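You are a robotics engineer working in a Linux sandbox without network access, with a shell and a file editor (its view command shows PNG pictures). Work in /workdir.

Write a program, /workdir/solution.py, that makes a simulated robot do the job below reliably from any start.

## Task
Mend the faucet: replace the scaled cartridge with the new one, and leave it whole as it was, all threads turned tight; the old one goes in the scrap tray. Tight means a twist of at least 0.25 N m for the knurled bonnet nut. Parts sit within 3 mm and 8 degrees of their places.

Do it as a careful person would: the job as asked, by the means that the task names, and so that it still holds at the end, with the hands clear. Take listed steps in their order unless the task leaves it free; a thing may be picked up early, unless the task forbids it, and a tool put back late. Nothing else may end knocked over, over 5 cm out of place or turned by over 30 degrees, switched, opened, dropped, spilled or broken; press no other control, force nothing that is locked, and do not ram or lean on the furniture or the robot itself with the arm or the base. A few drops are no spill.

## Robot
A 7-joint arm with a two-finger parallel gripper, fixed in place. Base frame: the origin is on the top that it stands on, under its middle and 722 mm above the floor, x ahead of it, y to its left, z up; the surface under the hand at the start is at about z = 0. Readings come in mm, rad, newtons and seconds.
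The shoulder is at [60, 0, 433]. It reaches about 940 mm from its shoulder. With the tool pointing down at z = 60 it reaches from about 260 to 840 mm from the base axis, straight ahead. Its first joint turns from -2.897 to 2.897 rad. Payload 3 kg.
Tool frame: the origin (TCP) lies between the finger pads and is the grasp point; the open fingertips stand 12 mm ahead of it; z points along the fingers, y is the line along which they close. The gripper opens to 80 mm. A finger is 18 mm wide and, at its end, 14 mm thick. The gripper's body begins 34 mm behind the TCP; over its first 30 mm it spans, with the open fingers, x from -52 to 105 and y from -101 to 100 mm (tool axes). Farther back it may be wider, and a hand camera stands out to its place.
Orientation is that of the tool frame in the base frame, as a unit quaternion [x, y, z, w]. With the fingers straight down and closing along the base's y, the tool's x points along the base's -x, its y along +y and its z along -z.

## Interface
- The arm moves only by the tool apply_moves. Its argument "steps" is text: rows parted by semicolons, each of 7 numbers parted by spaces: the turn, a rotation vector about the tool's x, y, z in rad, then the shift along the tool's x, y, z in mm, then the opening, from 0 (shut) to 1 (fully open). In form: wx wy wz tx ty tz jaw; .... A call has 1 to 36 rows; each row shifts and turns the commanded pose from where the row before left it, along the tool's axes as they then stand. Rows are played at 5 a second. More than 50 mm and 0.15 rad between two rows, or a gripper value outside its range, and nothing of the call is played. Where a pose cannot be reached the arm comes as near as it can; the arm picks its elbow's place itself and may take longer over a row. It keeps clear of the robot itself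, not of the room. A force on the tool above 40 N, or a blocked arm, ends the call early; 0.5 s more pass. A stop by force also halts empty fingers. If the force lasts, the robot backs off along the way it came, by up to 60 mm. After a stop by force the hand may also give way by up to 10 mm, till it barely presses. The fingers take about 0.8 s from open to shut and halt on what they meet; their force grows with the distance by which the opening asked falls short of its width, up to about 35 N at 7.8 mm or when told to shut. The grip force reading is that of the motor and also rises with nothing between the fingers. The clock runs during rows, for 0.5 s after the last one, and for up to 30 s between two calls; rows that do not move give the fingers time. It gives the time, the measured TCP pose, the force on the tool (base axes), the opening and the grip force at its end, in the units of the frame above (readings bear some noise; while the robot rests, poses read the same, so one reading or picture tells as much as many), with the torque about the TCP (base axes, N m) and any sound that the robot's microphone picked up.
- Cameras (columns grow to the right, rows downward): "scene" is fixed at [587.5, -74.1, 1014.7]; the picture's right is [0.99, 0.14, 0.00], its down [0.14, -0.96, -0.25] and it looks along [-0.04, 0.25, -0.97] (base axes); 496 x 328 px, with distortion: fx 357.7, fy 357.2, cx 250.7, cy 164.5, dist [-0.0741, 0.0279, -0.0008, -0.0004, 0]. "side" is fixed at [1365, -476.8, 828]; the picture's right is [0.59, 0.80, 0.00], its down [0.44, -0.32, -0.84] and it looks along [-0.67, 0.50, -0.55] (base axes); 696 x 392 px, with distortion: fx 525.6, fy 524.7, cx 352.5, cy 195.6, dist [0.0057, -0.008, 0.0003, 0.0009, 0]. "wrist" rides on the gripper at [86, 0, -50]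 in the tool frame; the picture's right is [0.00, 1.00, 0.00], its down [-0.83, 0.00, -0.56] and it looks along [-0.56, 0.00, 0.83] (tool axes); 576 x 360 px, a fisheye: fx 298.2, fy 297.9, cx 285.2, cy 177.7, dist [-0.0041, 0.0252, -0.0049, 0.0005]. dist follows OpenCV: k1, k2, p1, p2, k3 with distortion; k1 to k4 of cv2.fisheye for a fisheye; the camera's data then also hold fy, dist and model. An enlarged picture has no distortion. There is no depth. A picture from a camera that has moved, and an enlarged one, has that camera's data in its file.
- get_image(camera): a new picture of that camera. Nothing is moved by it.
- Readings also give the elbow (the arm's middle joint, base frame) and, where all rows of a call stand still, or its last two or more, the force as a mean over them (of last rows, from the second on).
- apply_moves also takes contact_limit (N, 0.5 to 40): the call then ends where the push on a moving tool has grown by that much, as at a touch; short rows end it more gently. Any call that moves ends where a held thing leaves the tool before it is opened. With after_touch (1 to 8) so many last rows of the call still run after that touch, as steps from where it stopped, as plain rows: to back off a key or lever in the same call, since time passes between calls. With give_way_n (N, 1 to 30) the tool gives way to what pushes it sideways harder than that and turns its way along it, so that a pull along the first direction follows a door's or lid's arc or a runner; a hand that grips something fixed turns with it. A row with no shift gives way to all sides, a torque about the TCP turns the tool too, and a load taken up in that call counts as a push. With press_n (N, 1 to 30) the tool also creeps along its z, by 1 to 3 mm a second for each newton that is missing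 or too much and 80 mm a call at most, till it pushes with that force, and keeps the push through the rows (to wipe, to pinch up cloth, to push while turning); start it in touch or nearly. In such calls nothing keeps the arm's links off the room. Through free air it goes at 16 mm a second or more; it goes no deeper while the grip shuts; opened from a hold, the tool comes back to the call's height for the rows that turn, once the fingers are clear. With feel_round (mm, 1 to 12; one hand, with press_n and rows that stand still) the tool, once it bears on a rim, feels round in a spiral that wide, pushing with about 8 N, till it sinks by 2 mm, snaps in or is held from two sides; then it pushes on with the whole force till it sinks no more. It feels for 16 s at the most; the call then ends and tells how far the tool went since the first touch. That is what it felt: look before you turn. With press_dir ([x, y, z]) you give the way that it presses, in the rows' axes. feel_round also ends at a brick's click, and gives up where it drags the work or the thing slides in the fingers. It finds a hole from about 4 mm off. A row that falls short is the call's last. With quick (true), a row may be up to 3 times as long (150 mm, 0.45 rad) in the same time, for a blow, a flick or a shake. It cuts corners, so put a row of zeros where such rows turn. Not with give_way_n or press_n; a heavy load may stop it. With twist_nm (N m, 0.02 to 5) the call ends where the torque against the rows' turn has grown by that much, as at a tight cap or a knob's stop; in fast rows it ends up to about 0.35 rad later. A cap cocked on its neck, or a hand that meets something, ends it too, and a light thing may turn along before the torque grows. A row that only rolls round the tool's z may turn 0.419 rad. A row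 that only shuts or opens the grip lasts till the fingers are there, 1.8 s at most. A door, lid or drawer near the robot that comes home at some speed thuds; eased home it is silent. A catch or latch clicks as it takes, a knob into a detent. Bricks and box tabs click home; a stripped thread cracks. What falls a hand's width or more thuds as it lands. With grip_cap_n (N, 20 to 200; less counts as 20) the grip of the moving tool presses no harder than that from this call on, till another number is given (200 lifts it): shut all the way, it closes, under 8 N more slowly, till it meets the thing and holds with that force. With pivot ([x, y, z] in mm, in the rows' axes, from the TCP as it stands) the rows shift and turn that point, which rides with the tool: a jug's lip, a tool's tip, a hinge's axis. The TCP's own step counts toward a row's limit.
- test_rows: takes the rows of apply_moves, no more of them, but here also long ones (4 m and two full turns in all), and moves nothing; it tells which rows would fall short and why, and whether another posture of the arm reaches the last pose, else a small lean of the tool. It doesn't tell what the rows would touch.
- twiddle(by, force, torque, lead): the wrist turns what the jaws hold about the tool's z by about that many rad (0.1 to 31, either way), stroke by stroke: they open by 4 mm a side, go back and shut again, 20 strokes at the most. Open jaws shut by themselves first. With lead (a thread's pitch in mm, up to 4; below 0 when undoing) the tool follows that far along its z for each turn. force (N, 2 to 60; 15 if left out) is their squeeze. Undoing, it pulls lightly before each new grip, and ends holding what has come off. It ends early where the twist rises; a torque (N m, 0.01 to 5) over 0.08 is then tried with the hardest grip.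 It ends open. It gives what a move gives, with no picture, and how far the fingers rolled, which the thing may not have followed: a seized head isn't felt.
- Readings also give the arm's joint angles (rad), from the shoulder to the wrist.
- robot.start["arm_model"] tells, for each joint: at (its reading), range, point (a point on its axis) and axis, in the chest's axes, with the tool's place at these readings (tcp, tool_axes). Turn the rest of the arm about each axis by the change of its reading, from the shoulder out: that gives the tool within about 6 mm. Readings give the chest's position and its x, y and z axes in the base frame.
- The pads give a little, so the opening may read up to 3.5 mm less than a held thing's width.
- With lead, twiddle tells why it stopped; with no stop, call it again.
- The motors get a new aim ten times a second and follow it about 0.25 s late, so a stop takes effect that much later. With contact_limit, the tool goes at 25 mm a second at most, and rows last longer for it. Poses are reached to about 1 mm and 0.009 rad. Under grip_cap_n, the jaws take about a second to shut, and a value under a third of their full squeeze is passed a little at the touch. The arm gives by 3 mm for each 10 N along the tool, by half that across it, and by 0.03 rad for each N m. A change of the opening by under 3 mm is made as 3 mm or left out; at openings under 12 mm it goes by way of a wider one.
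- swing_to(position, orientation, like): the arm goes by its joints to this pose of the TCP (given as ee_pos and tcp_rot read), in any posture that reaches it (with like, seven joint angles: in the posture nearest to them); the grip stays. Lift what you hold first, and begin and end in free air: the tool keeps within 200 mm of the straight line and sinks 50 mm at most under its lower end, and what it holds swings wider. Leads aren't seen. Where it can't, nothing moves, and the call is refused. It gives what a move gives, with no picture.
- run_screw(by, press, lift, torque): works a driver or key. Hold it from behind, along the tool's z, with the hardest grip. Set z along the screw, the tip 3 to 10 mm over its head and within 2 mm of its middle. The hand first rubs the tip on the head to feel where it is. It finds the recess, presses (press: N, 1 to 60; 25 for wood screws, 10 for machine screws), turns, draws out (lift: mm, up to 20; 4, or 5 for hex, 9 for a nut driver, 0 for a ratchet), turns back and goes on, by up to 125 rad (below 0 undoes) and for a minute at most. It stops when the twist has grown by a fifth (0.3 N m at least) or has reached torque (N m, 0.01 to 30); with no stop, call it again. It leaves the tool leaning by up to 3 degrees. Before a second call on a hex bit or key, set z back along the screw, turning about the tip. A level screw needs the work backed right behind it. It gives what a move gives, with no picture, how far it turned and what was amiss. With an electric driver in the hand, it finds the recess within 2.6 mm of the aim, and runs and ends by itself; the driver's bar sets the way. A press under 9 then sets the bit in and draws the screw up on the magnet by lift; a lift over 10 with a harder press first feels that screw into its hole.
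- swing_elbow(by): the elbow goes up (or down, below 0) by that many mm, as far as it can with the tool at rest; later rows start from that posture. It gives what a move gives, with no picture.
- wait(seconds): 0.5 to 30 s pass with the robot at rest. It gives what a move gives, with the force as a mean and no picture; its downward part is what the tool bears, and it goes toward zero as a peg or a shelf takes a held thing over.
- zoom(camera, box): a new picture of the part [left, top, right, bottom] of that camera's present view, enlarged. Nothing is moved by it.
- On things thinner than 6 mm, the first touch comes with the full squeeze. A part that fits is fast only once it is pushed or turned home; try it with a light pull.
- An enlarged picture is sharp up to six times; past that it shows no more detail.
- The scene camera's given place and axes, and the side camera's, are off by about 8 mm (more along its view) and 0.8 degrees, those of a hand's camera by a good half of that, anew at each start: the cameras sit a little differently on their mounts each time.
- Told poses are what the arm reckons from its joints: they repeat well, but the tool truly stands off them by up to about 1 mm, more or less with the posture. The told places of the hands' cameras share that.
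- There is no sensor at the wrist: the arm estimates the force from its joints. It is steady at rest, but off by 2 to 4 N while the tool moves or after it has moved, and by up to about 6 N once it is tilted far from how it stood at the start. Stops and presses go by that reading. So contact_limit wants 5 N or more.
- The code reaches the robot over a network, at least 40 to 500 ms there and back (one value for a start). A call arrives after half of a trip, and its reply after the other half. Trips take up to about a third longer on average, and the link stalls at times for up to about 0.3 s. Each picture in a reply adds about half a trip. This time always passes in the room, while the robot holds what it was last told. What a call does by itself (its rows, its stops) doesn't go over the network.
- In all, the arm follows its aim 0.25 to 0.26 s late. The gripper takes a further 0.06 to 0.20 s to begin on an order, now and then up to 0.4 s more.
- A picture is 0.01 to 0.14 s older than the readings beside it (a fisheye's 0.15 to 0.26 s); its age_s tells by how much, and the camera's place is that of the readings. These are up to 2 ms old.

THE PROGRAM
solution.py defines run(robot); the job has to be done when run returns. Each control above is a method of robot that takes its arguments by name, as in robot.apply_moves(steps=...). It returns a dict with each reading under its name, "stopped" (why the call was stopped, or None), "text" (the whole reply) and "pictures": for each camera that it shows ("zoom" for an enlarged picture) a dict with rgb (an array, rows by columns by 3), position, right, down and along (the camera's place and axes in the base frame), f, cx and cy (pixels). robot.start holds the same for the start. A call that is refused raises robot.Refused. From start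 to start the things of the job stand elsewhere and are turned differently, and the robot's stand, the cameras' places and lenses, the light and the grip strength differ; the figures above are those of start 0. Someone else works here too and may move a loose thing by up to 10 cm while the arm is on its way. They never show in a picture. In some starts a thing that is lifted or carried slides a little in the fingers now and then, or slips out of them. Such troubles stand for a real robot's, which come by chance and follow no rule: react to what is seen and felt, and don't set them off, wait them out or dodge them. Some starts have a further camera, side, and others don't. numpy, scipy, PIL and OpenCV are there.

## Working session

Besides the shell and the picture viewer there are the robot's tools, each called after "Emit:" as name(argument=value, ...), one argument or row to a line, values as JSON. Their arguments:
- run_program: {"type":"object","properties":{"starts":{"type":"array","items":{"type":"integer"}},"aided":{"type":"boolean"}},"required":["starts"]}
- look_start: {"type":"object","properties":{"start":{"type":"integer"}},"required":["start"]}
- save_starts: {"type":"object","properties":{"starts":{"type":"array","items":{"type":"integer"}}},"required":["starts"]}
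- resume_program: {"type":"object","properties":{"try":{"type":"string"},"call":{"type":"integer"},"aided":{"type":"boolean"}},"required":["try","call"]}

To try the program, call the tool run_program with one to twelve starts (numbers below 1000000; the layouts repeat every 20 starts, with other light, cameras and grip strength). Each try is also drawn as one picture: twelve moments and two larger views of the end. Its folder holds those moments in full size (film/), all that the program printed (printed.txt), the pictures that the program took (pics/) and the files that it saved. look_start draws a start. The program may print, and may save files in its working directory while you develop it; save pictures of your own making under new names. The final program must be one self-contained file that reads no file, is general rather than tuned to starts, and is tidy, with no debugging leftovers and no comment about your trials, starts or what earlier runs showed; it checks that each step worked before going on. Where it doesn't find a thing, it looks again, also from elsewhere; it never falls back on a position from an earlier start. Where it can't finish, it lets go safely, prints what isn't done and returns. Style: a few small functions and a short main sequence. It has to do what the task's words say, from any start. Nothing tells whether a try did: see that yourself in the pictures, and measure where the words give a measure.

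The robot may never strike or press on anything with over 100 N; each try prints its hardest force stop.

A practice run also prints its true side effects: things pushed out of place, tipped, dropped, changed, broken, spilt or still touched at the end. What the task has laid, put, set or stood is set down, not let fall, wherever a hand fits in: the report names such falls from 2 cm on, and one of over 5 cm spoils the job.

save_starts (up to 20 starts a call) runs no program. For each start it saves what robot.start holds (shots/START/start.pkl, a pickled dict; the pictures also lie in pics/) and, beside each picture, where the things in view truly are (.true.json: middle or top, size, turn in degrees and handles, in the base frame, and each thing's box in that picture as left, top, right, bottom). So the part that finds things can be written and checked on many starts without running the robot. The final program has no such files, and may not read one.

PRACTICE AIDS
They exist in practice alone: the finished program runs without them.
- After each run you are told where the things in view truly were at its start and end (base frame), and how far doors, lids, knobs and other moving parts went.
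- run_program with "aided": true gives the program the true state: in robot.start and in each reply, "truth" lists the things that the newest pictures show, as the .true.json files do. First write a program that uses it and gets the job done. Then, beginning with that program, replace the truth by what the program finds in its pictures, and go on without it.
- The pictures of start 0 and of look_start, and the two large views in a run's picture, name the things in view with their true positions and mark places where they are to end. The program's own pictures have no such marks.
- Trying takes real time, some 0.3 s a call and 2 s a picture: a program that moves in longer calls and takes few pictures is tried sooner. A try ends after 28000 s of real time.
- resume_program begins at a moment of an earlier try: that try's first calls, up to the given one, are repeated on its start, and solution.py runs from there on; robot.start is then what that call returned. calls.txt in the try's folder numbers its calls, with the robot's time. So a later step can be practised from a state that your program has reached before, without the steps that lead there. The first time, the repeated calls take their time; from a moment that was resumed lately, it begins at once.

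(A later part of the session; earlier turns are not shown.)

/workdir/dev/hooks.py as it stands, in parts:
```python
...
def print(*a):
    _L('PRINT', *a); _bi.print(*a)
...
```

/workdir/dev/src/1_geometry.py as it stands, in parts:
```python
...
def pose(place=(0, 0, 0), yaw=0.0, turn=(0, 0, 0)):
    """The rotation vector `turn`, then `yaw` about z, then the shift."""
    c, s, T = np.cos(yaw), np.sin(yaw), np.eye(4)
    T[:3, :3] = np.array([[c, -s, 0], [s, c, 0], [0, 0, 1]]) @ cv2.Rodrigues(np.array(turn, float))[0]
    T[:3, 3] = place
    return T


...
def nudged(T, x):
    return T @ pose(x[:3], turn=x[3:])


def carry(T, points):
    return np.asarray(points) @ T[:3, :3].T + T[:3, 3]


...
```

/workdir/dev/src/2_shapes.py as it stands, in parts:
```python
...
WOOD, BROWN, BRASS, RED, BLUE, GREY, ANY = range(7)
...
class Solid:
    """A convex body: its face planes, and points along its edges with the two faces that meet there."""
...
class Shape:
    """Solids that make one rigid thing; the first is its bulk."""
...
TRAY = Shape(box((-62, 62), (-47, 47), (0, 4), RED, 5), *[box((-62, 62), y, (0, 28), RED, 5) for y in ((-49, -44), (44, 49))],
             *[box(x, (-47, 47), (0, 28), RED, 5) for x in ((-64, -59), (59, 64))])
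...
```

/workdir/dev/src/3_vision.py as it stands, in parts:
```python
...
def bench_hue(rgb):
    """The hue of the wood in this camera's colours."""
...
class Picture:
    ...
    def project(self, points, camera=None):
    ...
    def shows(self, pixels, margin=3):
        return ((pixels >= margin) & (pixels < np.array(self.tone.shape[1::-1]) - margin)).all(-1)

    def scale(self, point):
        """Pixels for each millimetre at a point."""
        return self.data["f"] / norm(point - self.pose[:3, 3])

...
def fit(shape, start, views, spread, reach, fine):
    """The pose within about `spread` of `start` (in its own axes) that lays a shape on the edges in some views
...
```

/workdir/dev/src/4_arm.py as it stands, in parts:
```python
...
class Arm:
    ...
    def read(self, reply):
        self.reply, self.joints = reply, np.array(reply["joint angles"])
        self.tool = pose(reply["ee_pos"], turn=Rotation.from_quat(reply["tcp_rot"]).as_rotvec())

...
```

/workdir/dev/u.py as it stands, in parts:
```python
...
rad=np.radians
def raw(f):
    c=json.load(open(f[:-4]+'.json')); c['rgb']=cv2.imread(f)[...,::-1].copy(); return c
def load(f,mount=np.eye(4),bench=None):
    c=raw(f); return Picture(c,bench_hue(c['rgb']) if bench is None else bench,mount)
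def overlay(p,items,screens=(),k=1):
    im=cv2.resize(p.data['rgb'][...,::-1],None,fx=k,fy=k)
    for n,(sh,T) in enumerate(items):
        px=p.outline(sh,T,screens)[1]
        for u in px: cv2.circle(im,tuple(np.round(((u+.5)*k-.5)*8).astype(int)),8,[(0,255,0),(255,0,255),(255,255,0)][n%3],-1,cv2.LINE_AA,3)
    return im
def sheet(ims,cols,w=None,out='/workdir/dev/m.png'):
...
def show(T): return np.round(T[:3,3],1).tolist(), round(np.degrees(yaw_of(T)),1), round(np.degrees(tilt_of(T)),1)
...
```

```bash
cd /workdir; grep -n "stroke\|PRINT\|check_seated" runs/017_start0/log.txt | sed -n 50,140p | cut -c1-150
```

```text
239: 990.9 c479 stroke [528.4, 165.8, 100.1] h150 l1 w51.8 F[-9.3, -3.0, 2.6] T[0.42, 0.13, 0.2] (0.0s)
241:1005.2 c485 stroke [528.3, 165.6, 99.7] h151 l0 w51.8 F[-5.4, 6.4, 0.9] T[-0.67, 0.36, 0.44] (0.0s)
243:1015.9 c490 stroke [530.1, 164.3, 100.9] h-34 l0 w51.8 F[0.6, 2.5, -0.8] T[-0.32, 0.17, -0.21] (0.0s)
249:1024.6 c496 check_seated bonnet nut [ 0.44 83.12] (0.7s)
250:1024.6 c496 PRINT Mishap: the bonnet nut did not come tight.
260:1055.0 c514 stroke [528.6, 165.4, 101.6] h-35 l-0 w51.8 F[-2.9, -0.1, -1.5] T[0.58, 0.24, 0.03] (0.0s)
261:1069.5 c520 stroke [528.4, 165.8, 101.8] h-35 l-0 w51.8 F[-5.4, -0.7, -3.1] T[0.5, -0.02, -0.06] (0.0s)
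262:1084.5 c527 stroke [529.2, 165.4, 102.2] h-35 l0 w51.8 F[-0.8, 1.4, -4.3] T[0.28, 0.01, -0.06] (0.0s)
263:1100.2 c534 stroke [527.7, 165.9, 101.7] h-35 l-0 w51.8 F[-8.0, 2.7, -5.9] T[0.53, -0.44, 0.21] (0.0s)
264:1115.2 c541 stroke [528.4, 165.6, 101.6] h-35 l-0 w51.8 F[-4.1, 4.7, -2.8] T[0.15, -0.04, 0.07] (0.0s)
265:1130.0 c548 stroke [528.7, 165.3, 101.3] h-35 l0 w51.8 F[-2.5, 2.4, -2.3] T[0.37, -0.2, 0.2] (0.0s)
266:1144.5 c555 stroke [528.7, 165.4, 102.8] h-34 l-0 w52.2 F[-4.0, 0.6, -2.0] T[0.56, 0.16, 0.13] (0.0s)
267:1159.2 c562 stroke [528.8, 165.1, 103.0] h-34 l-0 w52.5 F[-2.3, 1.9, -2.0] T[0.49, -0.02, 0.19] (0.0s)
268:1173.7 c569 stroke [528.9, 165.0, 102.2] h-35 l-0 w52.8 F[-2.8, 1.1, -2.7] T[0.37, -0.07, 0.24] (0.0s)
279:1198.7 c584 check_seated bonnet nut [ 0.46 87.67] (0.7s)
282:1210.8 c591 stroke [529.2, 165.2, 100.9] h151 l-0 w51.8 F[-4.0, 0.2, -0.3] T[0.22, -0.22, -0.01] (0.0s)
284:1224.4 c597 stroke [528.3, 165.8, 99.8] h151 l-0 w52.2 F[-6.9, -1.3, -0.1] T[0.33, 0.47, 0.08] (0.0s)
286:1238.3 c602 stroke [528.4, 165.4, 100.3] h151 l0 w51.8 F[-4.2, 0.6, 1.7] T[0.45, -0.07, 0.07] (0.0s)
288:1252.5 c608 stroke [528.6, 165.4, 100.3] h151 l0 w51.8 F[-6.9, -3.5, 4.0] T[1.11, -0.53, 0.11] (0.0s)
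290:1266.3 c614 stroke [528.4, 165.6, 100.8] h151 l0 w51.8 F[-6.1, -2.8, 4.8] T[0.67, 0.37, 0.04] (0.0s)
292:1281.0 c620 stroke [528.6, 165.3, 101.0] h152 l0 w51.8 F[1.4, -2.3, -0.7] T[-0.13, 0.47, 0.07] (0.0s)
298:1288.9 c626 PRINT Mishap: the bonnet nut does not sit right.
308:1319.0 c644 stroke [528.3, 165.6, 102.2] h-28 l-1 w51.8 F[-2.2, 6.4, -1.4] T[-0.23, 0.06, -0.03] (0.0s)
309:1334.1 c651 stroke [528.7, 165.3, 101.7] h-28 l-0 w51.8 F[-3.7, 2.8, -1.4] T[0.22, 0.47, 0.14] (0.0s)
310:1349.3 c658 stroke [527.8, 165.9, 102.5] h-28 l-0 w51.8 F[-5.0, 1.4, -0.9] T[0.42, -0.28, 0.17] (0.0s)
311:1364.1 c665 stroke [528.7, 165.3, 101.9] h-28 l-0 w51.8 F[0.4, 2.8, -0.6] T[0.46, 0.23, 0.14] (0.0s)
312:1378.3 c671 stroke [528.8, 165.4, 101.8] h-28 l-0 w51.8 F[-4.6, -0.4, -0.2] T[0.55, 0.21, 0.1] (0.0s)
313:1392.9 c678 stroke [529.2, 164.9, 102.3] h-28 l-0 w52.2 F[-1.3, 0.3, 0.1] T[0.3, -0.1, 0.17] (0.0s)
326:1423.3 c696 check_seated bonnet nut [ 0.61 87.2 ] (0.7s)
329:1435.7 c703 stroke [529.1, 165.2, 99.1] h150 l0 w52.2 F[-2.3, -3.0, 0.0] T[0.39, 0.28, 0.19] (0.0s)
331:1449.7 c709 stroke [527.9, 165.9, 100.1] h150 l0 w51.8 F[-11.5, -8.4, 2.1] T[1.05, -0.01, 0.0] (0.0s)
333:1464.5 c715 stroke [528.4, 165.7, 100.2] h149 l0 w51.8 F[-5.2, 0.0, -0.8] T[0.31, 0.31, 0.1] (0.0s)
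335:1479.1 c721 stroke [529.0, 165.3, 100.3] h149 l0 w51.8 F[-0.7, 2.0, -0.4] T[-0.38, 0.36, 0.0] (0.0s)
337:1492.8 c727 stroke [528.5, 165.6, 99.5] h149 l0 w51.8 F[-1.3, 6.7, 1.5] T[-0.47, 0.34, 0.03] (0.0s)
339:1507.6 c733 stroke [528.8, 165.6, 100.0] h150 l0 w51.8 F[-0.6, -3.5, 0.7] T[1.15, -0.39, 0.01] (0.0s)
345:1515.5 c739 check_seated bonnet nut [ 0.52 82.63] (0.6s)
346:1515.5 c739 PRINT Mishap: the bonnet nut did not come tight.
356:1542.5 c755 stroke [528.1, 165.8, 101.6] h-29 l-0 w51.8 F[-4.3, -0.8, -0.6] T[0.86, 0.11, 0.13] (0.0s)
357:1556.2 c761 stroke [528.3, 165.6, 102.1] h-29 l-0 w51.8 F[-2.5, 0.9, -1.8] T[0.46, 0.46, 0.2] (0.0s)
358:1571.0 c768 stroke [528.9, 165.3, 101.1] h-29 l-0 w51.8 F[-1.8, -0.2, -1.2] T[0.41, -0.1, 0.08] (0.0s)
359:1585.8 c775 stroke [528.1, 165.6, 101.8] h-30 l-0 w51.8 F[-3.5, 1.8, -1.1] T[0.47, 0.25, 0.13] (0.0s)
360:1600.7 c782 stroke [528.2, 165.7, 101.7] h-30 l-0 w51.8 F[-3.9, 4.3, -1.6] T[0.37, 0.18, -0.01] (0.0s)
361:1615.5 c789 stroke [529.4, 165.0, 102.7] h-29 l-1 w51.8 F[-2.6, -0.2, -2.0] T[0.42, -0.03, 0.05] (0.0s)
372:1641.3 c805 check_seated bonnet nut [ 0.42 87.49] (0.6s)
375:1653.6 c812 stroke [529.0, 165.2, 99.6] h150 l0 w52.2 F[-2.0, 0.3, 0.2] T[0.62, -0.3, 0.16] (0.0s)
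377:1667.2 c818 stroke [528.5, 165.6, 100.0] h150 l1 w52.2 F[3.9, 11.7, -0.4] T[-0.85, 0.44, 0.1] (0.0s)
379:1681.2 c824 stroke [528.0, 165.8, 100.4] h150 l-0 w51.8 F[-4.9, 0.1, -1.7] T[0.54, -0.06, 0.04] (0.0s)
381:1695.2 c830 stroke [529.0, 165.1, 99.5] h150 l0 w51.8 F[-2.9, -1.1, 2.1] T[0.25, 0.54, 0.09] (0.0s)
383:1709.5 c836 stroke [528.6, 165.5, 99.2] h150 l0 w51.8 F[-5.5, -2.1, 2.4] T[1.2, -0.23, 0.11] (0.0s)
385:1724.1 c842 stroke [528.0, 165.8, 99.9] h151 l0 w51.8 F[-6.8, 0.8, 2.1] T[-0.37, 0.55, 0.49] (0.0s)
387:1735.3 c848 stroke [531.9, 162.8, 102.0] h-40 l0 w51.8 F[4.5, 2.1, 0.0] T[0.16, -0.29, 0.42] (0.0s)
393:1743.7 c854 check_seated bonnet nut [ 0.28 83.02] (0.7s)
394:1743.7 c854 PRINT Mishap: the bonnet nut did not come tight.
404:1774.0 c872 stroke [527.6, 166.4, 101.8] h-39 l-0 w51.8 F[-5.1, 2.4, -0.5] T[0.25, 0.02, -0.02] (0.0s)
405:1789.3 c879 stroke [529.1, 165.2, 102.2] h-39 l-0 w51.8 F[-1.0, -0.8, -3.0] T[0.58, -0.22, 0.04] (0.0s)
406:1803.6 c886 stroke [528.8, 165.6, 102.2] h-40 l-0 w51.8 F[-4.5, 2.4, -2.5] T[0.29, 0.07, -0.01] (0.0s)
407:1818.3 c893 stroke [528.0, 165.9, 101.9] h-39 l-0 w51.8 F[-5.3, 2.5, -3.1] T[0.22, -0.01, 0.1] (0.0s)
408:1831.7 c899 stroke [528.8, 165.6, 102.0] h-39 l-0 w51.8 F[-4.1, 2.7, -3.4] T[0.33, -0.01, 0.18] (0.0s)
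409:1846.6 c906 stroke [528.7, 165.5, 101.6] h-39 l-0 w51.8 F[-1.9, 4.7, -2.4] T[0.24, -0.13, 0.02] (0.0s)
410:1860.3 c912 stroke [528.7, 165.4, 102.6] h-39 l-0 w52.5 F[-1.3, 1.6, -3.0] T[0.53, 0.14, 0.16] (0.0s)
411:1875.0 c919 stroke [528.8, 165.3, 102.0] h-39 l-0 w52.5 F[-2.2, 1.8, -2.2] T[0.47, 0.14, 0.09] (0.0s)
424:1906.3 c937 check_seated bonnet nut [ 0.19 87.14] (0.7s)
427:1918.9 c944 stroke [529.2, 165.0, 99.5] h149 l0 w52.2 F[-2.6, 8.0, 0.9] T[-0.26, -0.24, 0.18] (0.0s)
429:1933.0 c950 stroke [528.3, 165.3, 99.2] h149 l0 w52.2 F[-5.5, 4.0, 4.1] T[0.21, -0.3, 0.03] (0.0s)
431:1947.0 c956 stroke [528.4, 165.6, 100.0] h149 l-0 w51.8 F[-3.2, 2.1, -1.3] T[0.14, -0.06, -0.15] (0.0s)
433:1960.3 c961 stroke [528.8, 165.3, 100.2] h149 l0 w51.8 F[-4.3, -2.9, 1.3] T[0.36, 0.04, -0.07] (0.0s)
435:1974.1 c967 stroke [528.4, 165.5, 99.8] h149 l0 w51.8 F[-3.5, 6.1, 0.1] T[0.19, -0.31, 0.12] (0.0s)
437:1988.5 c973 stroke [528.8, 165.4, 99.6] h150 l0 w51.8 F[-0.2, -2.3, 0.9] T[1.18, -0.6, 0.49] (0.0s)
443:1996.5 c979 check_seated bonnet nut [ 0.82 82.56] (0.7s)
444:1996.5 c979 PRINT Mishap: the bonnet nut did not come tight.
454:2025.2 c996 stroke [528.2, 165.8, 102.3] h-30 l-0 w51.8 F[-5.2, 0.7, -0.2] T[0.4, -0.11, 0.07] (0.0s)
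455:2040.0 c1003 stroke [528.2, 165.6, 102.2] h-30 l-1 w51.8 F[-4.5, 4.1, -1.8] T[0.33, 0.01, 0.08] (0.0s)
456:2055.0 c1010 stroke [528.8, 165.3, 101.8] h-30 l-0 w51.8 F[-0.3, 6.2, -0.9] T[0.11, 0.07, -0.01] (0.0s)
457:2069.8 c1017 stroke [528.3, 165.6, 101.8] h-30 l-0 w51.8 F[-4.4, 1.2, -2.1] T[0.23, -0.02, -0.05] (0.0s)
458:2084.1 c1024 stroke [528.9, 165.3, 102.3] h-30 l-0 w51.8 F[-2.4, 0.0, -2.7] T[0.42, -0.07, 0.01] (0.0s)
459:2099.0 c1031 stroke [529.1, 164.9, 102.2] h-29 l-0 w51.8 F[-1.2, 1.7, -3.1] T[0.36, 0.19, 0.05] (0.0s)
470:2125.2 c1047 check_seated bonnet nut [ 0.25 87.63] (0.7s)
473:2136.9 c1053 stroke [528.8, 165.5, 100.4] h150 l-0 w52.2 F[-4.5, 3.2, 2.4] T[0.33, 0.05, 0.08] (0.0s)
475:2150.9 c1059 stroke [528.2, 165.9, 99.8] h150 l0 w52.2 F[-5.5, -2.0, -1.8] T[0.09, 0.53, 0.06] (0.0s)
477:2165.7 c1065 stroke [528.4, 165.6, 99.5] h150 l0 w51.8 F[-9.6, -3.2, 3.0] T[0.54, 0.02, 0.02] (0.0s)
479:2180.5 c1071 stroke [528.4, 165.7, 100.2] h150 l0 w51.8 F[-3.7, 2.7, -1.3] T[0.04, 0.43, 0.13] (0.0s)
481:2194.4 c1077 stroke [528.6, 165.2, 100.2] h150 l0 w51.8 F[-3.6, 0.3, -1.1] T[-0.36, 0.46, -0.07] (0.0s)
483:2208.7 c1083 stroke [528.4, 165.7, 100.6] h151 l0 w51.8 F[-2.6, 4.5, -1.0] T[0.1, 0.07, 0.64] (0.0s)
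485:2220.7 c1089 stroke [531.1, 163.7, 100.8] h-39 l0 w52.2 F[0.2, -2.6, -0.6] T[0.74, -0.38, -0.33] (0.0s)
491:2228.8 c1095 check_seated bonnet nut [ 0.44 82.41] (0.7s)
492:2228.8 c1095 PRINT Mishap: the bonnet nut did not come tight.
502:2257.7 c1112 stroke [528.6, 165.7, 102.4] h-40 l-0 w51.8 F[-1.8, 2.6, -0.4] T[0.28, 0.34, 0.06] (0.0s)
503:2273.1 c1119 stroke [528.5, 166.0, 101.6] h-40 l-0 w51.8 F[-4.5, 4.8, -2.4] T[0.18, -0.11, -0.01] (0.0s)
504:2287.3 c1125 stroke [528.2, 166.2, 101.8] h-40 l-0 w51.8 F[-4.8, 5.5, -3.4] T[0.28, -0.01, 0.01] (0.0s)
505:2302.1 c1132 stroke [528.9, 165.4, 102.2] h-40 l-0 w51.8 F[-0.8, 2.9, -4.0] T[0.31, 0.37, -0.18] (0.0s)
506:2316.4 c1139 stroke [528.7, 165.6, 101.9] h-40 l0 w51.8 F[-1.4, 2.4, -3.8] T[0.56, -0.11, 0.08] (0.0s)
```

```bash
cd /workdir; sed -n 289,300p runs/017_start0/log.txt | cut -c1-260; grep -n "torque grew" runs/017_start0/log.txt | cut -c1-200; cat runs/017_start0/printed.txt | tail -30; ls dev dev/old
```

```text
1266.3 c614   > {'twist_nm': 0.5} [528.4, 165.6, 100.8] h151 l0 w51.8 F [-6.1, -2.8, 4.8] T [0.67, 0.37, 0.04]  []
1266.3 c614 stroke [528.4, 165.6, 100.8] h151 l0 w51.8 F[-6.1, -2.8, 4.8] T[0.67, 0.37, 0.04] (0.0s)
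1281.0 c620   > {'twist_nm': 0.5} [528.6, 165.3, 101.0] h152 l0 w51.8 F [1.4, -2.3, -0.7] T [-0.13, 0.47, 0.07] stopped in row 16: the torque grew by the amount asked; the commanded pose is now the measured one []
1281.0 c620 stroke [528.6, 165.3, 101.0] h152 l0 w51.8 F[1.4, -2.3, -0.7] T[-0.13, 0.47, 0.07] (0.0s)
1285.5 c623 travel [518.8, 171.6, 240.4] h150 l0 q[2.1, -1.2, -1.7, 2.3, -1.3, 1.2, 1.7] (0.0s)
1285.5 c624 refine bonnet nut n1 p1 [529.7, 166.0, 83.8] y151.8 t0.4 q0.91 (0.0s)
1288.9 c625 travel [523.4, 156.3, 241.2] h-120 l0 q[2.0, -1.3, -1.6, 2.3, -1.4, 1.3, 0.1] (0.0s)
1288.9 c626 refine bonnet nut n5 p2 [531.0, 165.4, 81.8] y151.4 t1.8 q0.73 (0.2s)
1288.9 c626 refine bonnet nut n1 p2 [530.9, 165.3, 81.8] y151.5 t1.8 q0.72 (0.0s)
1288.9 c626 PRINT Mishap: the bonnet nut does not sit right.
1290.4 c627 travel [524.3, 155.7, 239.2] h-120 l0 q[2.0, -1.3, -1.6, 2.3, -1.4, 1.3, 0.1] (0.0s)
1290.4 c628 refine bonnet nut n1 p1 [530.0, 163.9, 84.1] y151.5 t0.4 q0.88 (0.0s)
144: 532.4 c247   > {'twist_nm': 0.5} [531.1, 163.9, 100.9] h-37 l-0 w51.8 F [-1.4, -0.9, -0.5] T [0.79, -0.78, -0.23] stopped in row 2: the torque grew by the amount asked; the commanded pose is now 
192: 780.9 c372   > {'twist_nm': 0.5} [528.3, 165.6, 100.8] h151 l0 w51.8 F [1.9, 1.9, -0.3] T [0.35, -0.27, -0.05] stopped in row 16: the torque grew by the amount asked; the commanded pose is now th
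242:1015.9 c490   > {'twist_nm': 0.5} [530.1, 164.3, 100.9] h-34 l0 w51.8 F [0.6, 2.5, -0.8] T [-0.32, 0.17, -0.21] stopped in row 2: the torque grew by the amount asked; the commanded pose is now the
291:1281.0 c620   > {'twist_nm': 0.5} [528.6, 165.3, 101.0] h152 l0 w51.8 F [1.4, -2.3, -0.7] T [-0.13, 0.47, 0.07] stopped in row 16: the torque grew by the amount asked; the commanded pose is now th
338:1507.6 c733   > {'twist_nm': 0.5} [528.8, 165.6, 100.0] h150 l0 w51.8 F [-0.6, -3.5, 0.7] T [1.15, -0.39, 0.01] stopped in row 16: the torque grew by the amount asked; the commanded pose is now th
386:1735.3 c848   > {'twist_nm': 0.5} [531.9, 162.8, 102.0] h-40 l0 w51.8 F [4.5, 2.1, 0.0] T [0.16, -0.29, 0.42] stopped in row 3: the torque grew by the amount asked; the commanded pose is now the m
436:1988.5 c973   > {'twist_nm': 0.5} [528.8, 165.4, 99.6] h150 l0 w51.8 F [-0.2, -2.3, 0.9] T [1.18, -0.6, 0.49] stopped in row 16: the torque grew by the amount asked; the commanded pose is now the 
484:2220.7 c1089   > {'twist_nm': 0.5} [531.1, 163.7, 100.8] h-39 l0 w52.2 F [0.2, -2.6, -0.6] T [0.74, -0.38, -0.33] stopped in row 3: the torque grew by the amount asked; the commanded pose is now t
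533:2459.8 c1207   > {'twist_nm': 0.5} [528.5, 165.3, 100.2] h150 l0 w51.8 F [0.8, -0.2, 0.3] T [-0.3, 0.44, -0.12] stopped in row 16: the torque grew by the amount asked; the commanded pose is now th
581:2694.9 c1325   > {'twist_nm': 0.5} [530.5, 164.0, 100.3] h-39 l-0 w51.8 F [1.0, -0.8, -0.6] T [0.83, -0.33, -0.06] stopped in row 3: the torque grew by the amount asked; the commanded pose is now 
Mishap: the bonnet nut did not come tight.
Mishap: the bonnet nut did not come tight.
Mishap: the bonnet nut did not come tight.
Mishap: the bonnet nut does not sit right.
Mishap: the bonnet nut did not come tight.
Mishap: the bonnet nut did not come tight.
Mishap: the bonnet nut did not come tight.
Mishap: the bonnet nut did not come tight.
Mishap: the bonnet nut did not come tight.
Mishap: the bonnet nut did not come tight.
Stopped, as the bonnet nut did not come tight. Not done: screw the bonnet nut tight; press the lever on.
dev:
ba0.py
build.sh
core.py
dims.py
he0.npy
hooks.py
lib0.py
lib1.py
m.png
models.py
mont.py
o0.png
o1.png
o2.png
o3.png
o4.png
o5.png
o6.png
o7.png
old
ov.py
ov_scene.png
ov_side.png
ov_wrist.png
shapes.py
src
sub.py
t.py
u.py
u2.py
util.py

dev/old:
core.py
dims.py
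models.py
shapes.py
u2.py
```

```bash
cd /workdir; for d in runs/*; do n=$(grep -c twiddle $d/calls.txt); [ $n -gt 0 ] && echo $d $n; done; grep -h -B1 twiddle runs/00[5-9]*/calls.txt runs/01[0-3]*/calls.txt | head -40; grep -ih "twid\|rolled" runs/*/printed.txt runs/*/log.txt 2>/dev/null | cut -c1-420 | head -30
```

```text
runs/006_start0 4
runs/007_start0 4
runs/008_start0 4
runs/009_start0 8
runs/010_start0 8
runs/011_start0 8
runs/012_start0 8
runs/014_start20 2
runs/014_start21 3
runs/014_start22 2
runs/014_start23 2
runs/014_start24 2
runs/014_start25 2
runs/014_start28 2
runs/014_start29 3
runs/014_start30 3
50 55.5 s apply_moves
51 80.5 s twiddle
52 80.5 s get_image
53 113.5 s twiddle
54 113.6 s get_image
55 146.8 s twiddle
56 146.9 s get_image
57 164.3 s twiddle
--
50 55.5 s apply_moves
51 80.5 s twiddle
52 80.5 s get_image
53 113.5 s twiddle
54 113.6 s get_image
55 146.8 s twiddle
56 146.9 s get_image
57 164.3 s twiddle
--
50 55.5 s apply_moves
51 80.5 s twiddle
52 80.5 s get_image
53 113.5 s twiddle
54 113.6 s get_image
55 146.8 s twiddle
56 146.9 s get_image
57 164.3 s twiddle
--
50 55.5 s apply_moves
51 80.5 s twiddle
52 80.5 s get_image
53 113.5 s twiddle
54 113.6 s get_image
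55 146.8 s twiddle
56 146.9 s get_image
57 164.3 s twiddle
--
135 261.1 s apply_moves
136 280.1 s twiddle
137 308.4 s twiddle
138 336.1 s twiddle
    >> ['mean force: [-1.76, -1.54, -0.08]', 'fingers rolled: -6.283', 'strokes: 3']
    >> ['mean force: [0.6, -2.06, 1.1]', 'fingers rolled: -6.283', 'strokes: 3']
    >> ['mean force: [-0.08, -2.25, 1.17]', 'fingers rolled: -6.283', 'strokes: 3']
    >> ['fingers rolled: -3.665', 'strokes: 2', 'stopped: it has come off its thread and is still held']
    >> ['mean force: [-0.5, -1.15, -0.86]', 'fingers rolled: 6.283', 'strokes: 3']
    >> ['mean force: [-0.22, -3.87, -0.09]', 'fingers rolled: 6.283', 'strokes: 3']
    >> ['mean force: [-1.9, -2.05, -0.51]', 'fingers rolled: 6.283', 'strokes: 3']
    >> ['mean force: [-0.89, -1.19, -0.55]', 'fingers rolled: 0.035', 'strokes: 2', 'stopped: the twist at the wrist rose to the torque asked for']
    tw 101.0 103.4 68.8 ['fingers rolled: -15.882']
    tw 132.6 110.5 53.8 ['fingers rolled: -6.283', 'stopped: it has come off its thread and is still held']
    tw 109.9 103.5 68.0 ['fingers rolled: -15.882']
    tw 171.7 105.6 67.3 ['fingers rolled: -7.383', 'stopped: it turns too hard, or the strokes slip, at about 1.09 N m']
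    tw 185.3 105.4 68.2 ['fingers rolled: -0.524', 'stopped: it turns too hard, or the strokes slip, at about 1.10 N m']
    tw 110.0 104.5 67.3 ['fingers rolled: -15.882']
    tw 168.1 111.0 53.3 ['fingers rolled: -10.472', 'stopped: it has come off its thread and is still held']
    tw 104.8 102.8 66.0 ['fingers rolled: -15.882']
    tw 147.2 109.2 53.1 ['fingers rolled: -7.33', 'stopped: it has come off its thread and is still held']
    tw 105.9 105.3 67.2 ['fingers rolled: -16.057']
    tw 138.1 111.9 52.0 ['fingers rolled: -6.283', 'stopped: it has come off its thread and is still held']
    tw 103.6 103.2 67.1 ['fingers rolled: -15.708']
    tw 134.9 108.5 52.3 ['fingers rolled: -6.283', 'stopped: it has come off its thread and is still held']
    tw 107.4 102.7 68.6 ['fingers rolled: -15.708']
    tw 139.7 108.3 53.8 ['fingers rolled: -6.458', 'stopped: it has come off its thread and is still held']
    tw 105.1 103.3 68.2 ['fingers rolled: -15.708']
    tw 174.5 105.7 67.7 ['fingers rolled: -10.873']
    tw 212.3 113.3 53.1 ['fingers rolled: -4.259', 'stopped: it has come off its thread and is still held']
    tw 101.8 105.7 66.9 ['fingers rolled: -15.533']
    tw 134.3 107.0 52.1 ['stopped: the force on the tool passed its limit at 40 N (the readings ', 'fingers rolled: -6.458']
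    tw 209.8 109.8 66.6 ['fingers rolled: -5.952', 'stopped: it turns too hard, or the strokes slip, at about 1.10 N m']grep: runs/014_start26/calls.txt: No such file or directory
bash: [: -gt: unary operator expected
grep: runs/014_start27/calls.txt: No such file or directory
bash: [: -gt: unary operator expected
grep: runs/014_start31/calls.txt: No such file or directory
bash: [: -gt: unary operator expected
```

```bash
cd /workdir/dev; ls ../runs/017_start0/pics | grep png | head -40 | tr '\n' ' '; cat > t.py <<'E'
exec(open('u.py').read())
R='/workdir/runs/017_start0/pics/'
M=nudged(np.eye(4),np.r_[1.58,-0.8,-0.94,np.radians([-0.65,0.2,0.15])])
fs=sorted(glob.glob(R+'*.png'))
T=pose((797.7,141.5,2.3),rad(-0.2))
ims=[]
for f in fs[3:40]:
    p=load(f,M)
    if 'scene' in f or 'side' in f: continue
    px=p.project(carry(T,TRAY.middle))
    if p.shows(px) and p.scale(T[:3,3])>0.8: print(f,p.scale(T[:3,3])); ims.append(overlay(p,[(TRAY,T)]))
sheet(ims[:4],2,700)
E
rm -f m.png; python3 t.py
```

```text
000_scene.png 000_side.png 000_wrist.png 003_zoom.png 005_zoom.png 008_zoom.png 010_zoom.png 013_zoom.png 015_zoom.png 018_wrist.png 020_wrist.png 023_wrist.png 026_wrist.png 028_wrist.png 031_wrist.png 034_wrist.png 036_wrist.png 039_wrist.png 042_zoom.png 044_zoom.png 049_zoom.png 062_zoom.png 064_zoom.png 069_zoom.png 1039_zoom.png 1041_zoom.png 1043_zoom.png 1046_zoom.png 1050_zoom.png 1101_zoom.png 1109_zoom.png 1111_zoom.png 1158_zoom.png 1160_zoom.png 1162_zoom.png 1164_zoom.png 1167_zoom.png 1225_zoom.png 1235_zoom.png 1237_zoom.png /workdir/runs/017_start0/pics/003_zoom.png 0.9922031846576164
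/workdir/runs/017_start0/pics/013_zoom.png 1.1547413318293545
```

View /workdir/dev/m.png

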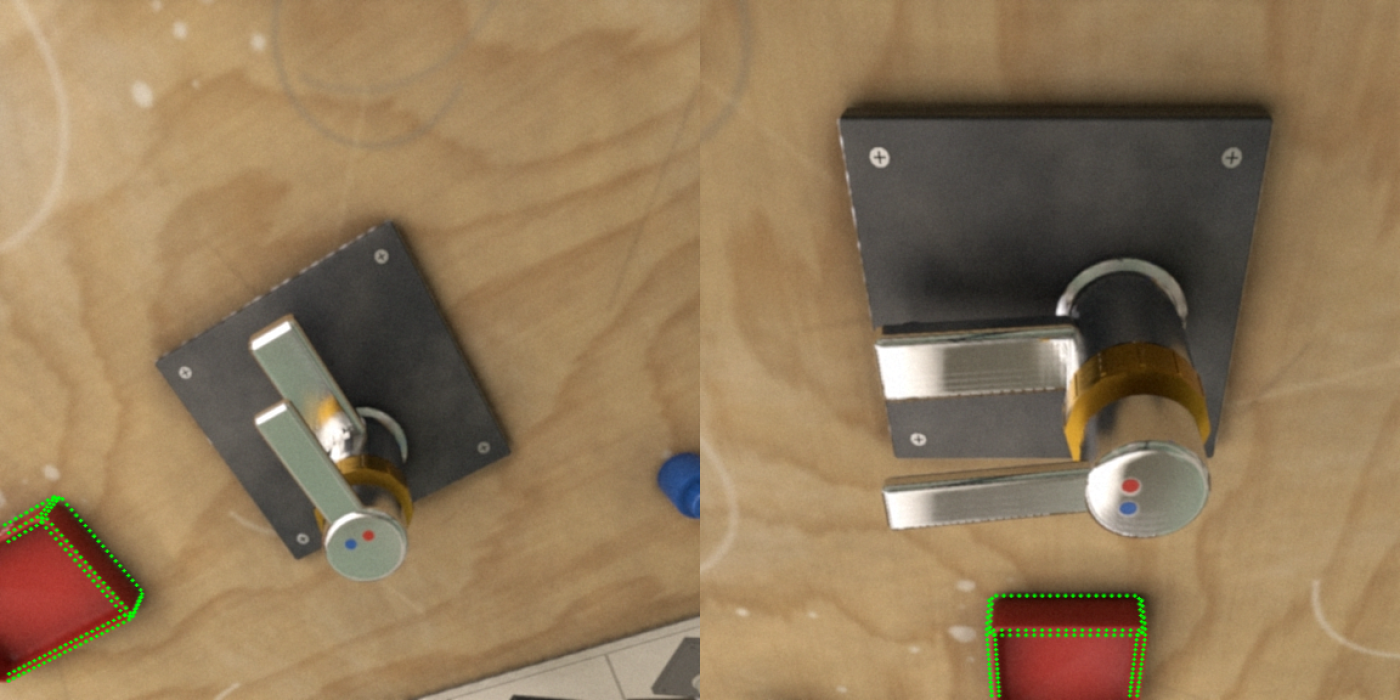

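```bash
cd /workdir/dev; cat > t.py <<'E'
exec(open('u.py').read())
R='/workdir/runs/017_start0/pics/'
M=nudged(np.eye(4),np.r_[1.58,-0.8,-0.94,np.radians([-0.65,0.2,0.15])])
fs=sorted(glob.glob(R+'*.png'),key=lambda f:int(os.path.basename(f).split('_')[0]))
T=pose((797.7,141.5,2.3),rad(-0.2))
ims=[]
for f in fs[3:40]:
    p=load(f,M)
    px=p.project(carry(T,TRAY.middle))
    if p.shows(px) and p.scale(T[:3,3])>1.5: print(f,p.scale(T[:3,3])); ims+= [p.data['rgb'][...,::-1],overlay(p,[(TRAY,T)])]
sheet(ims[:4],2,600)
E
rm -f m.png; python3 t.py; python3 - <<'E'
import json,glob
for s in (0,1,2,3):
    for f in glob.glob(f'/workdir/shots/{s}/pics/*scene.true.json'):
        print([ (t['name'],t.get('size')) for t in json.load(open(f))['things']])
E
```

```text
/workdir/runs/017_start0/pics/168_zoom.png 1.5083407672250826
/workdir/runs/017_start0/pics/174_zoom.png 2.167393420159412
/workdir/runs/017_start0/pics/181_zoom.png 3.367995874539552
/workdir/runs/017_start0/pics/183_zoom.png 3.350460584948453
[('new cartridge', [35.0, 38.0, 64.0]), ('knurled bonnet nut', [54.0, 54.0, 19.0]), ('faucet lever', [44.0, 110.0, 36.0]), ('scrap tray', [116.0, 86.0]), ('faucet leaflet', [420.0, 193.0, 265.0])]
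[('new cartridge', [35.0, 38.0, 64.0]), ('knurled bonnet nut', [54.0, 54.0, 19.0]), ('faucet lever', [44.0, 110.0, 36.0]), ('scrap tray', [116.0, 86.0]), ('faucet leaflet', [420.0, 193.0, 265.0])]
[('new cartridge', [35.0, 38.0, 64.0]), ('knurled bonnet nut', [54.0, 54.0, 19.0]), ('faucet lever', [44.0, 110.0, 36.0]), ('scrap tray', [116.0, 86.0]), ('faucet leaflet', [420.0, 193.0, 265.0])]
[('new cartridge', [35.0, 38.0, 64.0]), ('knurled bonnet nut', [54.0, 54.0, 19.0]), ('faucet lever', [44.0, 110.0, 36.0]), ('scrap tray', [116.0, 86.0]), ('scrap tray', [130.0, 100.0, 28.0]), ('faucet leaflet', [420.0, 193.0, 265.0])]
```

View /workdir/dev/m.png

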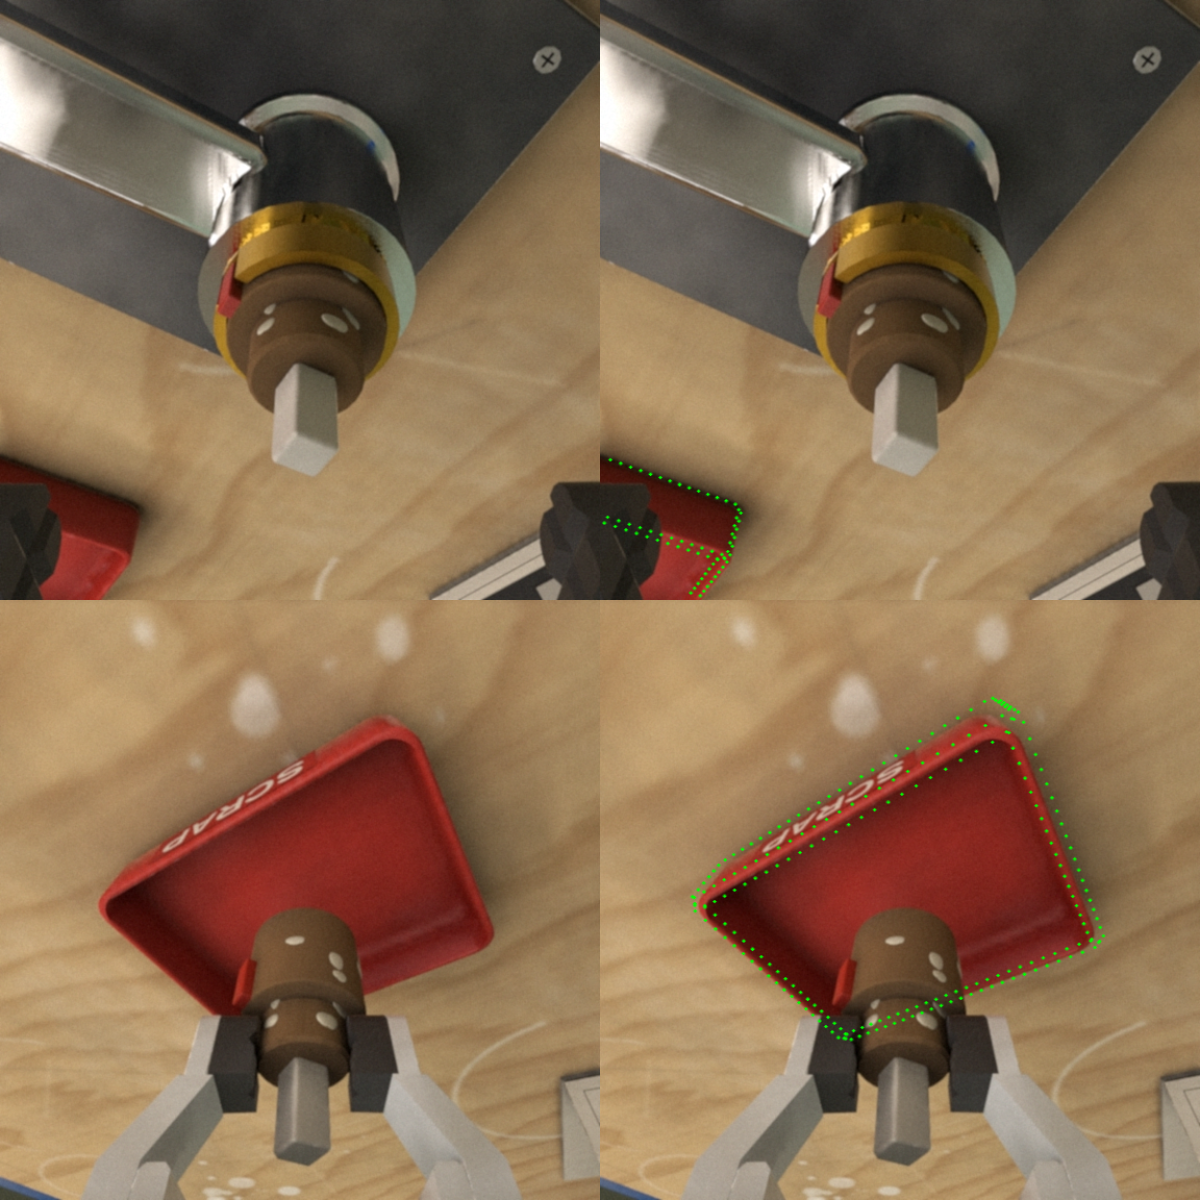

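```bash
cd /workdir/dev; cat > t.py <<'E'
exec(open('u.py').read())
from scipy.optimize import minimize
R='/workdir/runs/017_start0/pics/'
M=nudged(np.eye(4),np.r_[1.58,-0.8,-0.94,np.radians([-0.65,0.2,0.15])])
bench=bench_hue(raw(R+'000_wrist.png')['rgb'])
P=[load(R+n+'.png',M,bench) for n in ('174_zoom','181_zoom','183_zoom','013_zoom','003_zoom','018_wrist','020_wrist','023_wrist')]
def tray(a,b,h,r,t):
    return Shape(Solid([(sx*(a-r+(r-d)*np.cos(k)),sy*(b-r+(r-d)*np.sin(k)),z) for sx in(-1,1) for sy in(-1,1) for k in np.linspace(0,np.pi/2,4) for z,d in((0,t),(h,0))],RED,4))
T0=pose((797.7,141.5,0),rad(-0.2))
def f(x,pr=False):
    s=tray(*x); T,q=fit(s,T0,[(p,[]) for p in P[:5]],(8,8,1,.01,.01,.1),6,0.8)
    if pr: print(x,show(T),q,[round(fit(s,T,[(p,[])],(8,8,1,.01,.01,.1),6,1.5)[1],2) for p in P]); return s,T
    return -q
x=np.array([64,49,28,8,1.0]); f(x,1)
r=minimize(f,x,method='Nelder-Mead',options=dict(maxfev=120,initial_simplex=np.vstack([x,x-np.diag([2,2,2,2,.9])])))
s,T=f(r.x.round(1),1)
sheet([overlay(p,[(s,T)]) for p in P[:4]],2,600)
E
rm -f m.png; python3 t.py
```

```text
[64. 49. 28.  8.  1.] ([799.5, 143.4, -1.4], np.float64(-0.2), np.float64(0.4)) 0.4198239433145702 [np.float64(0.74), np.float64(0.79), np.float64(0.78), np.float64(0.8), np.float64(0.72), np.float64(0.45), np.float64(0.47), np.float64(0.51)]
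[63.9 49.1 28.2  7.9  0.1] ([799.5, 144.1, -1.3], np.float64(-0.3), np.float64(0.5)) 0.571702955703747 [np.float64(0.76), np.float64(0.82), np.float64(0.85), np.float64(0.82), np.float64(0.76), np.float64(0.42), np.float64(0.37), np.float64(0.49)]
```

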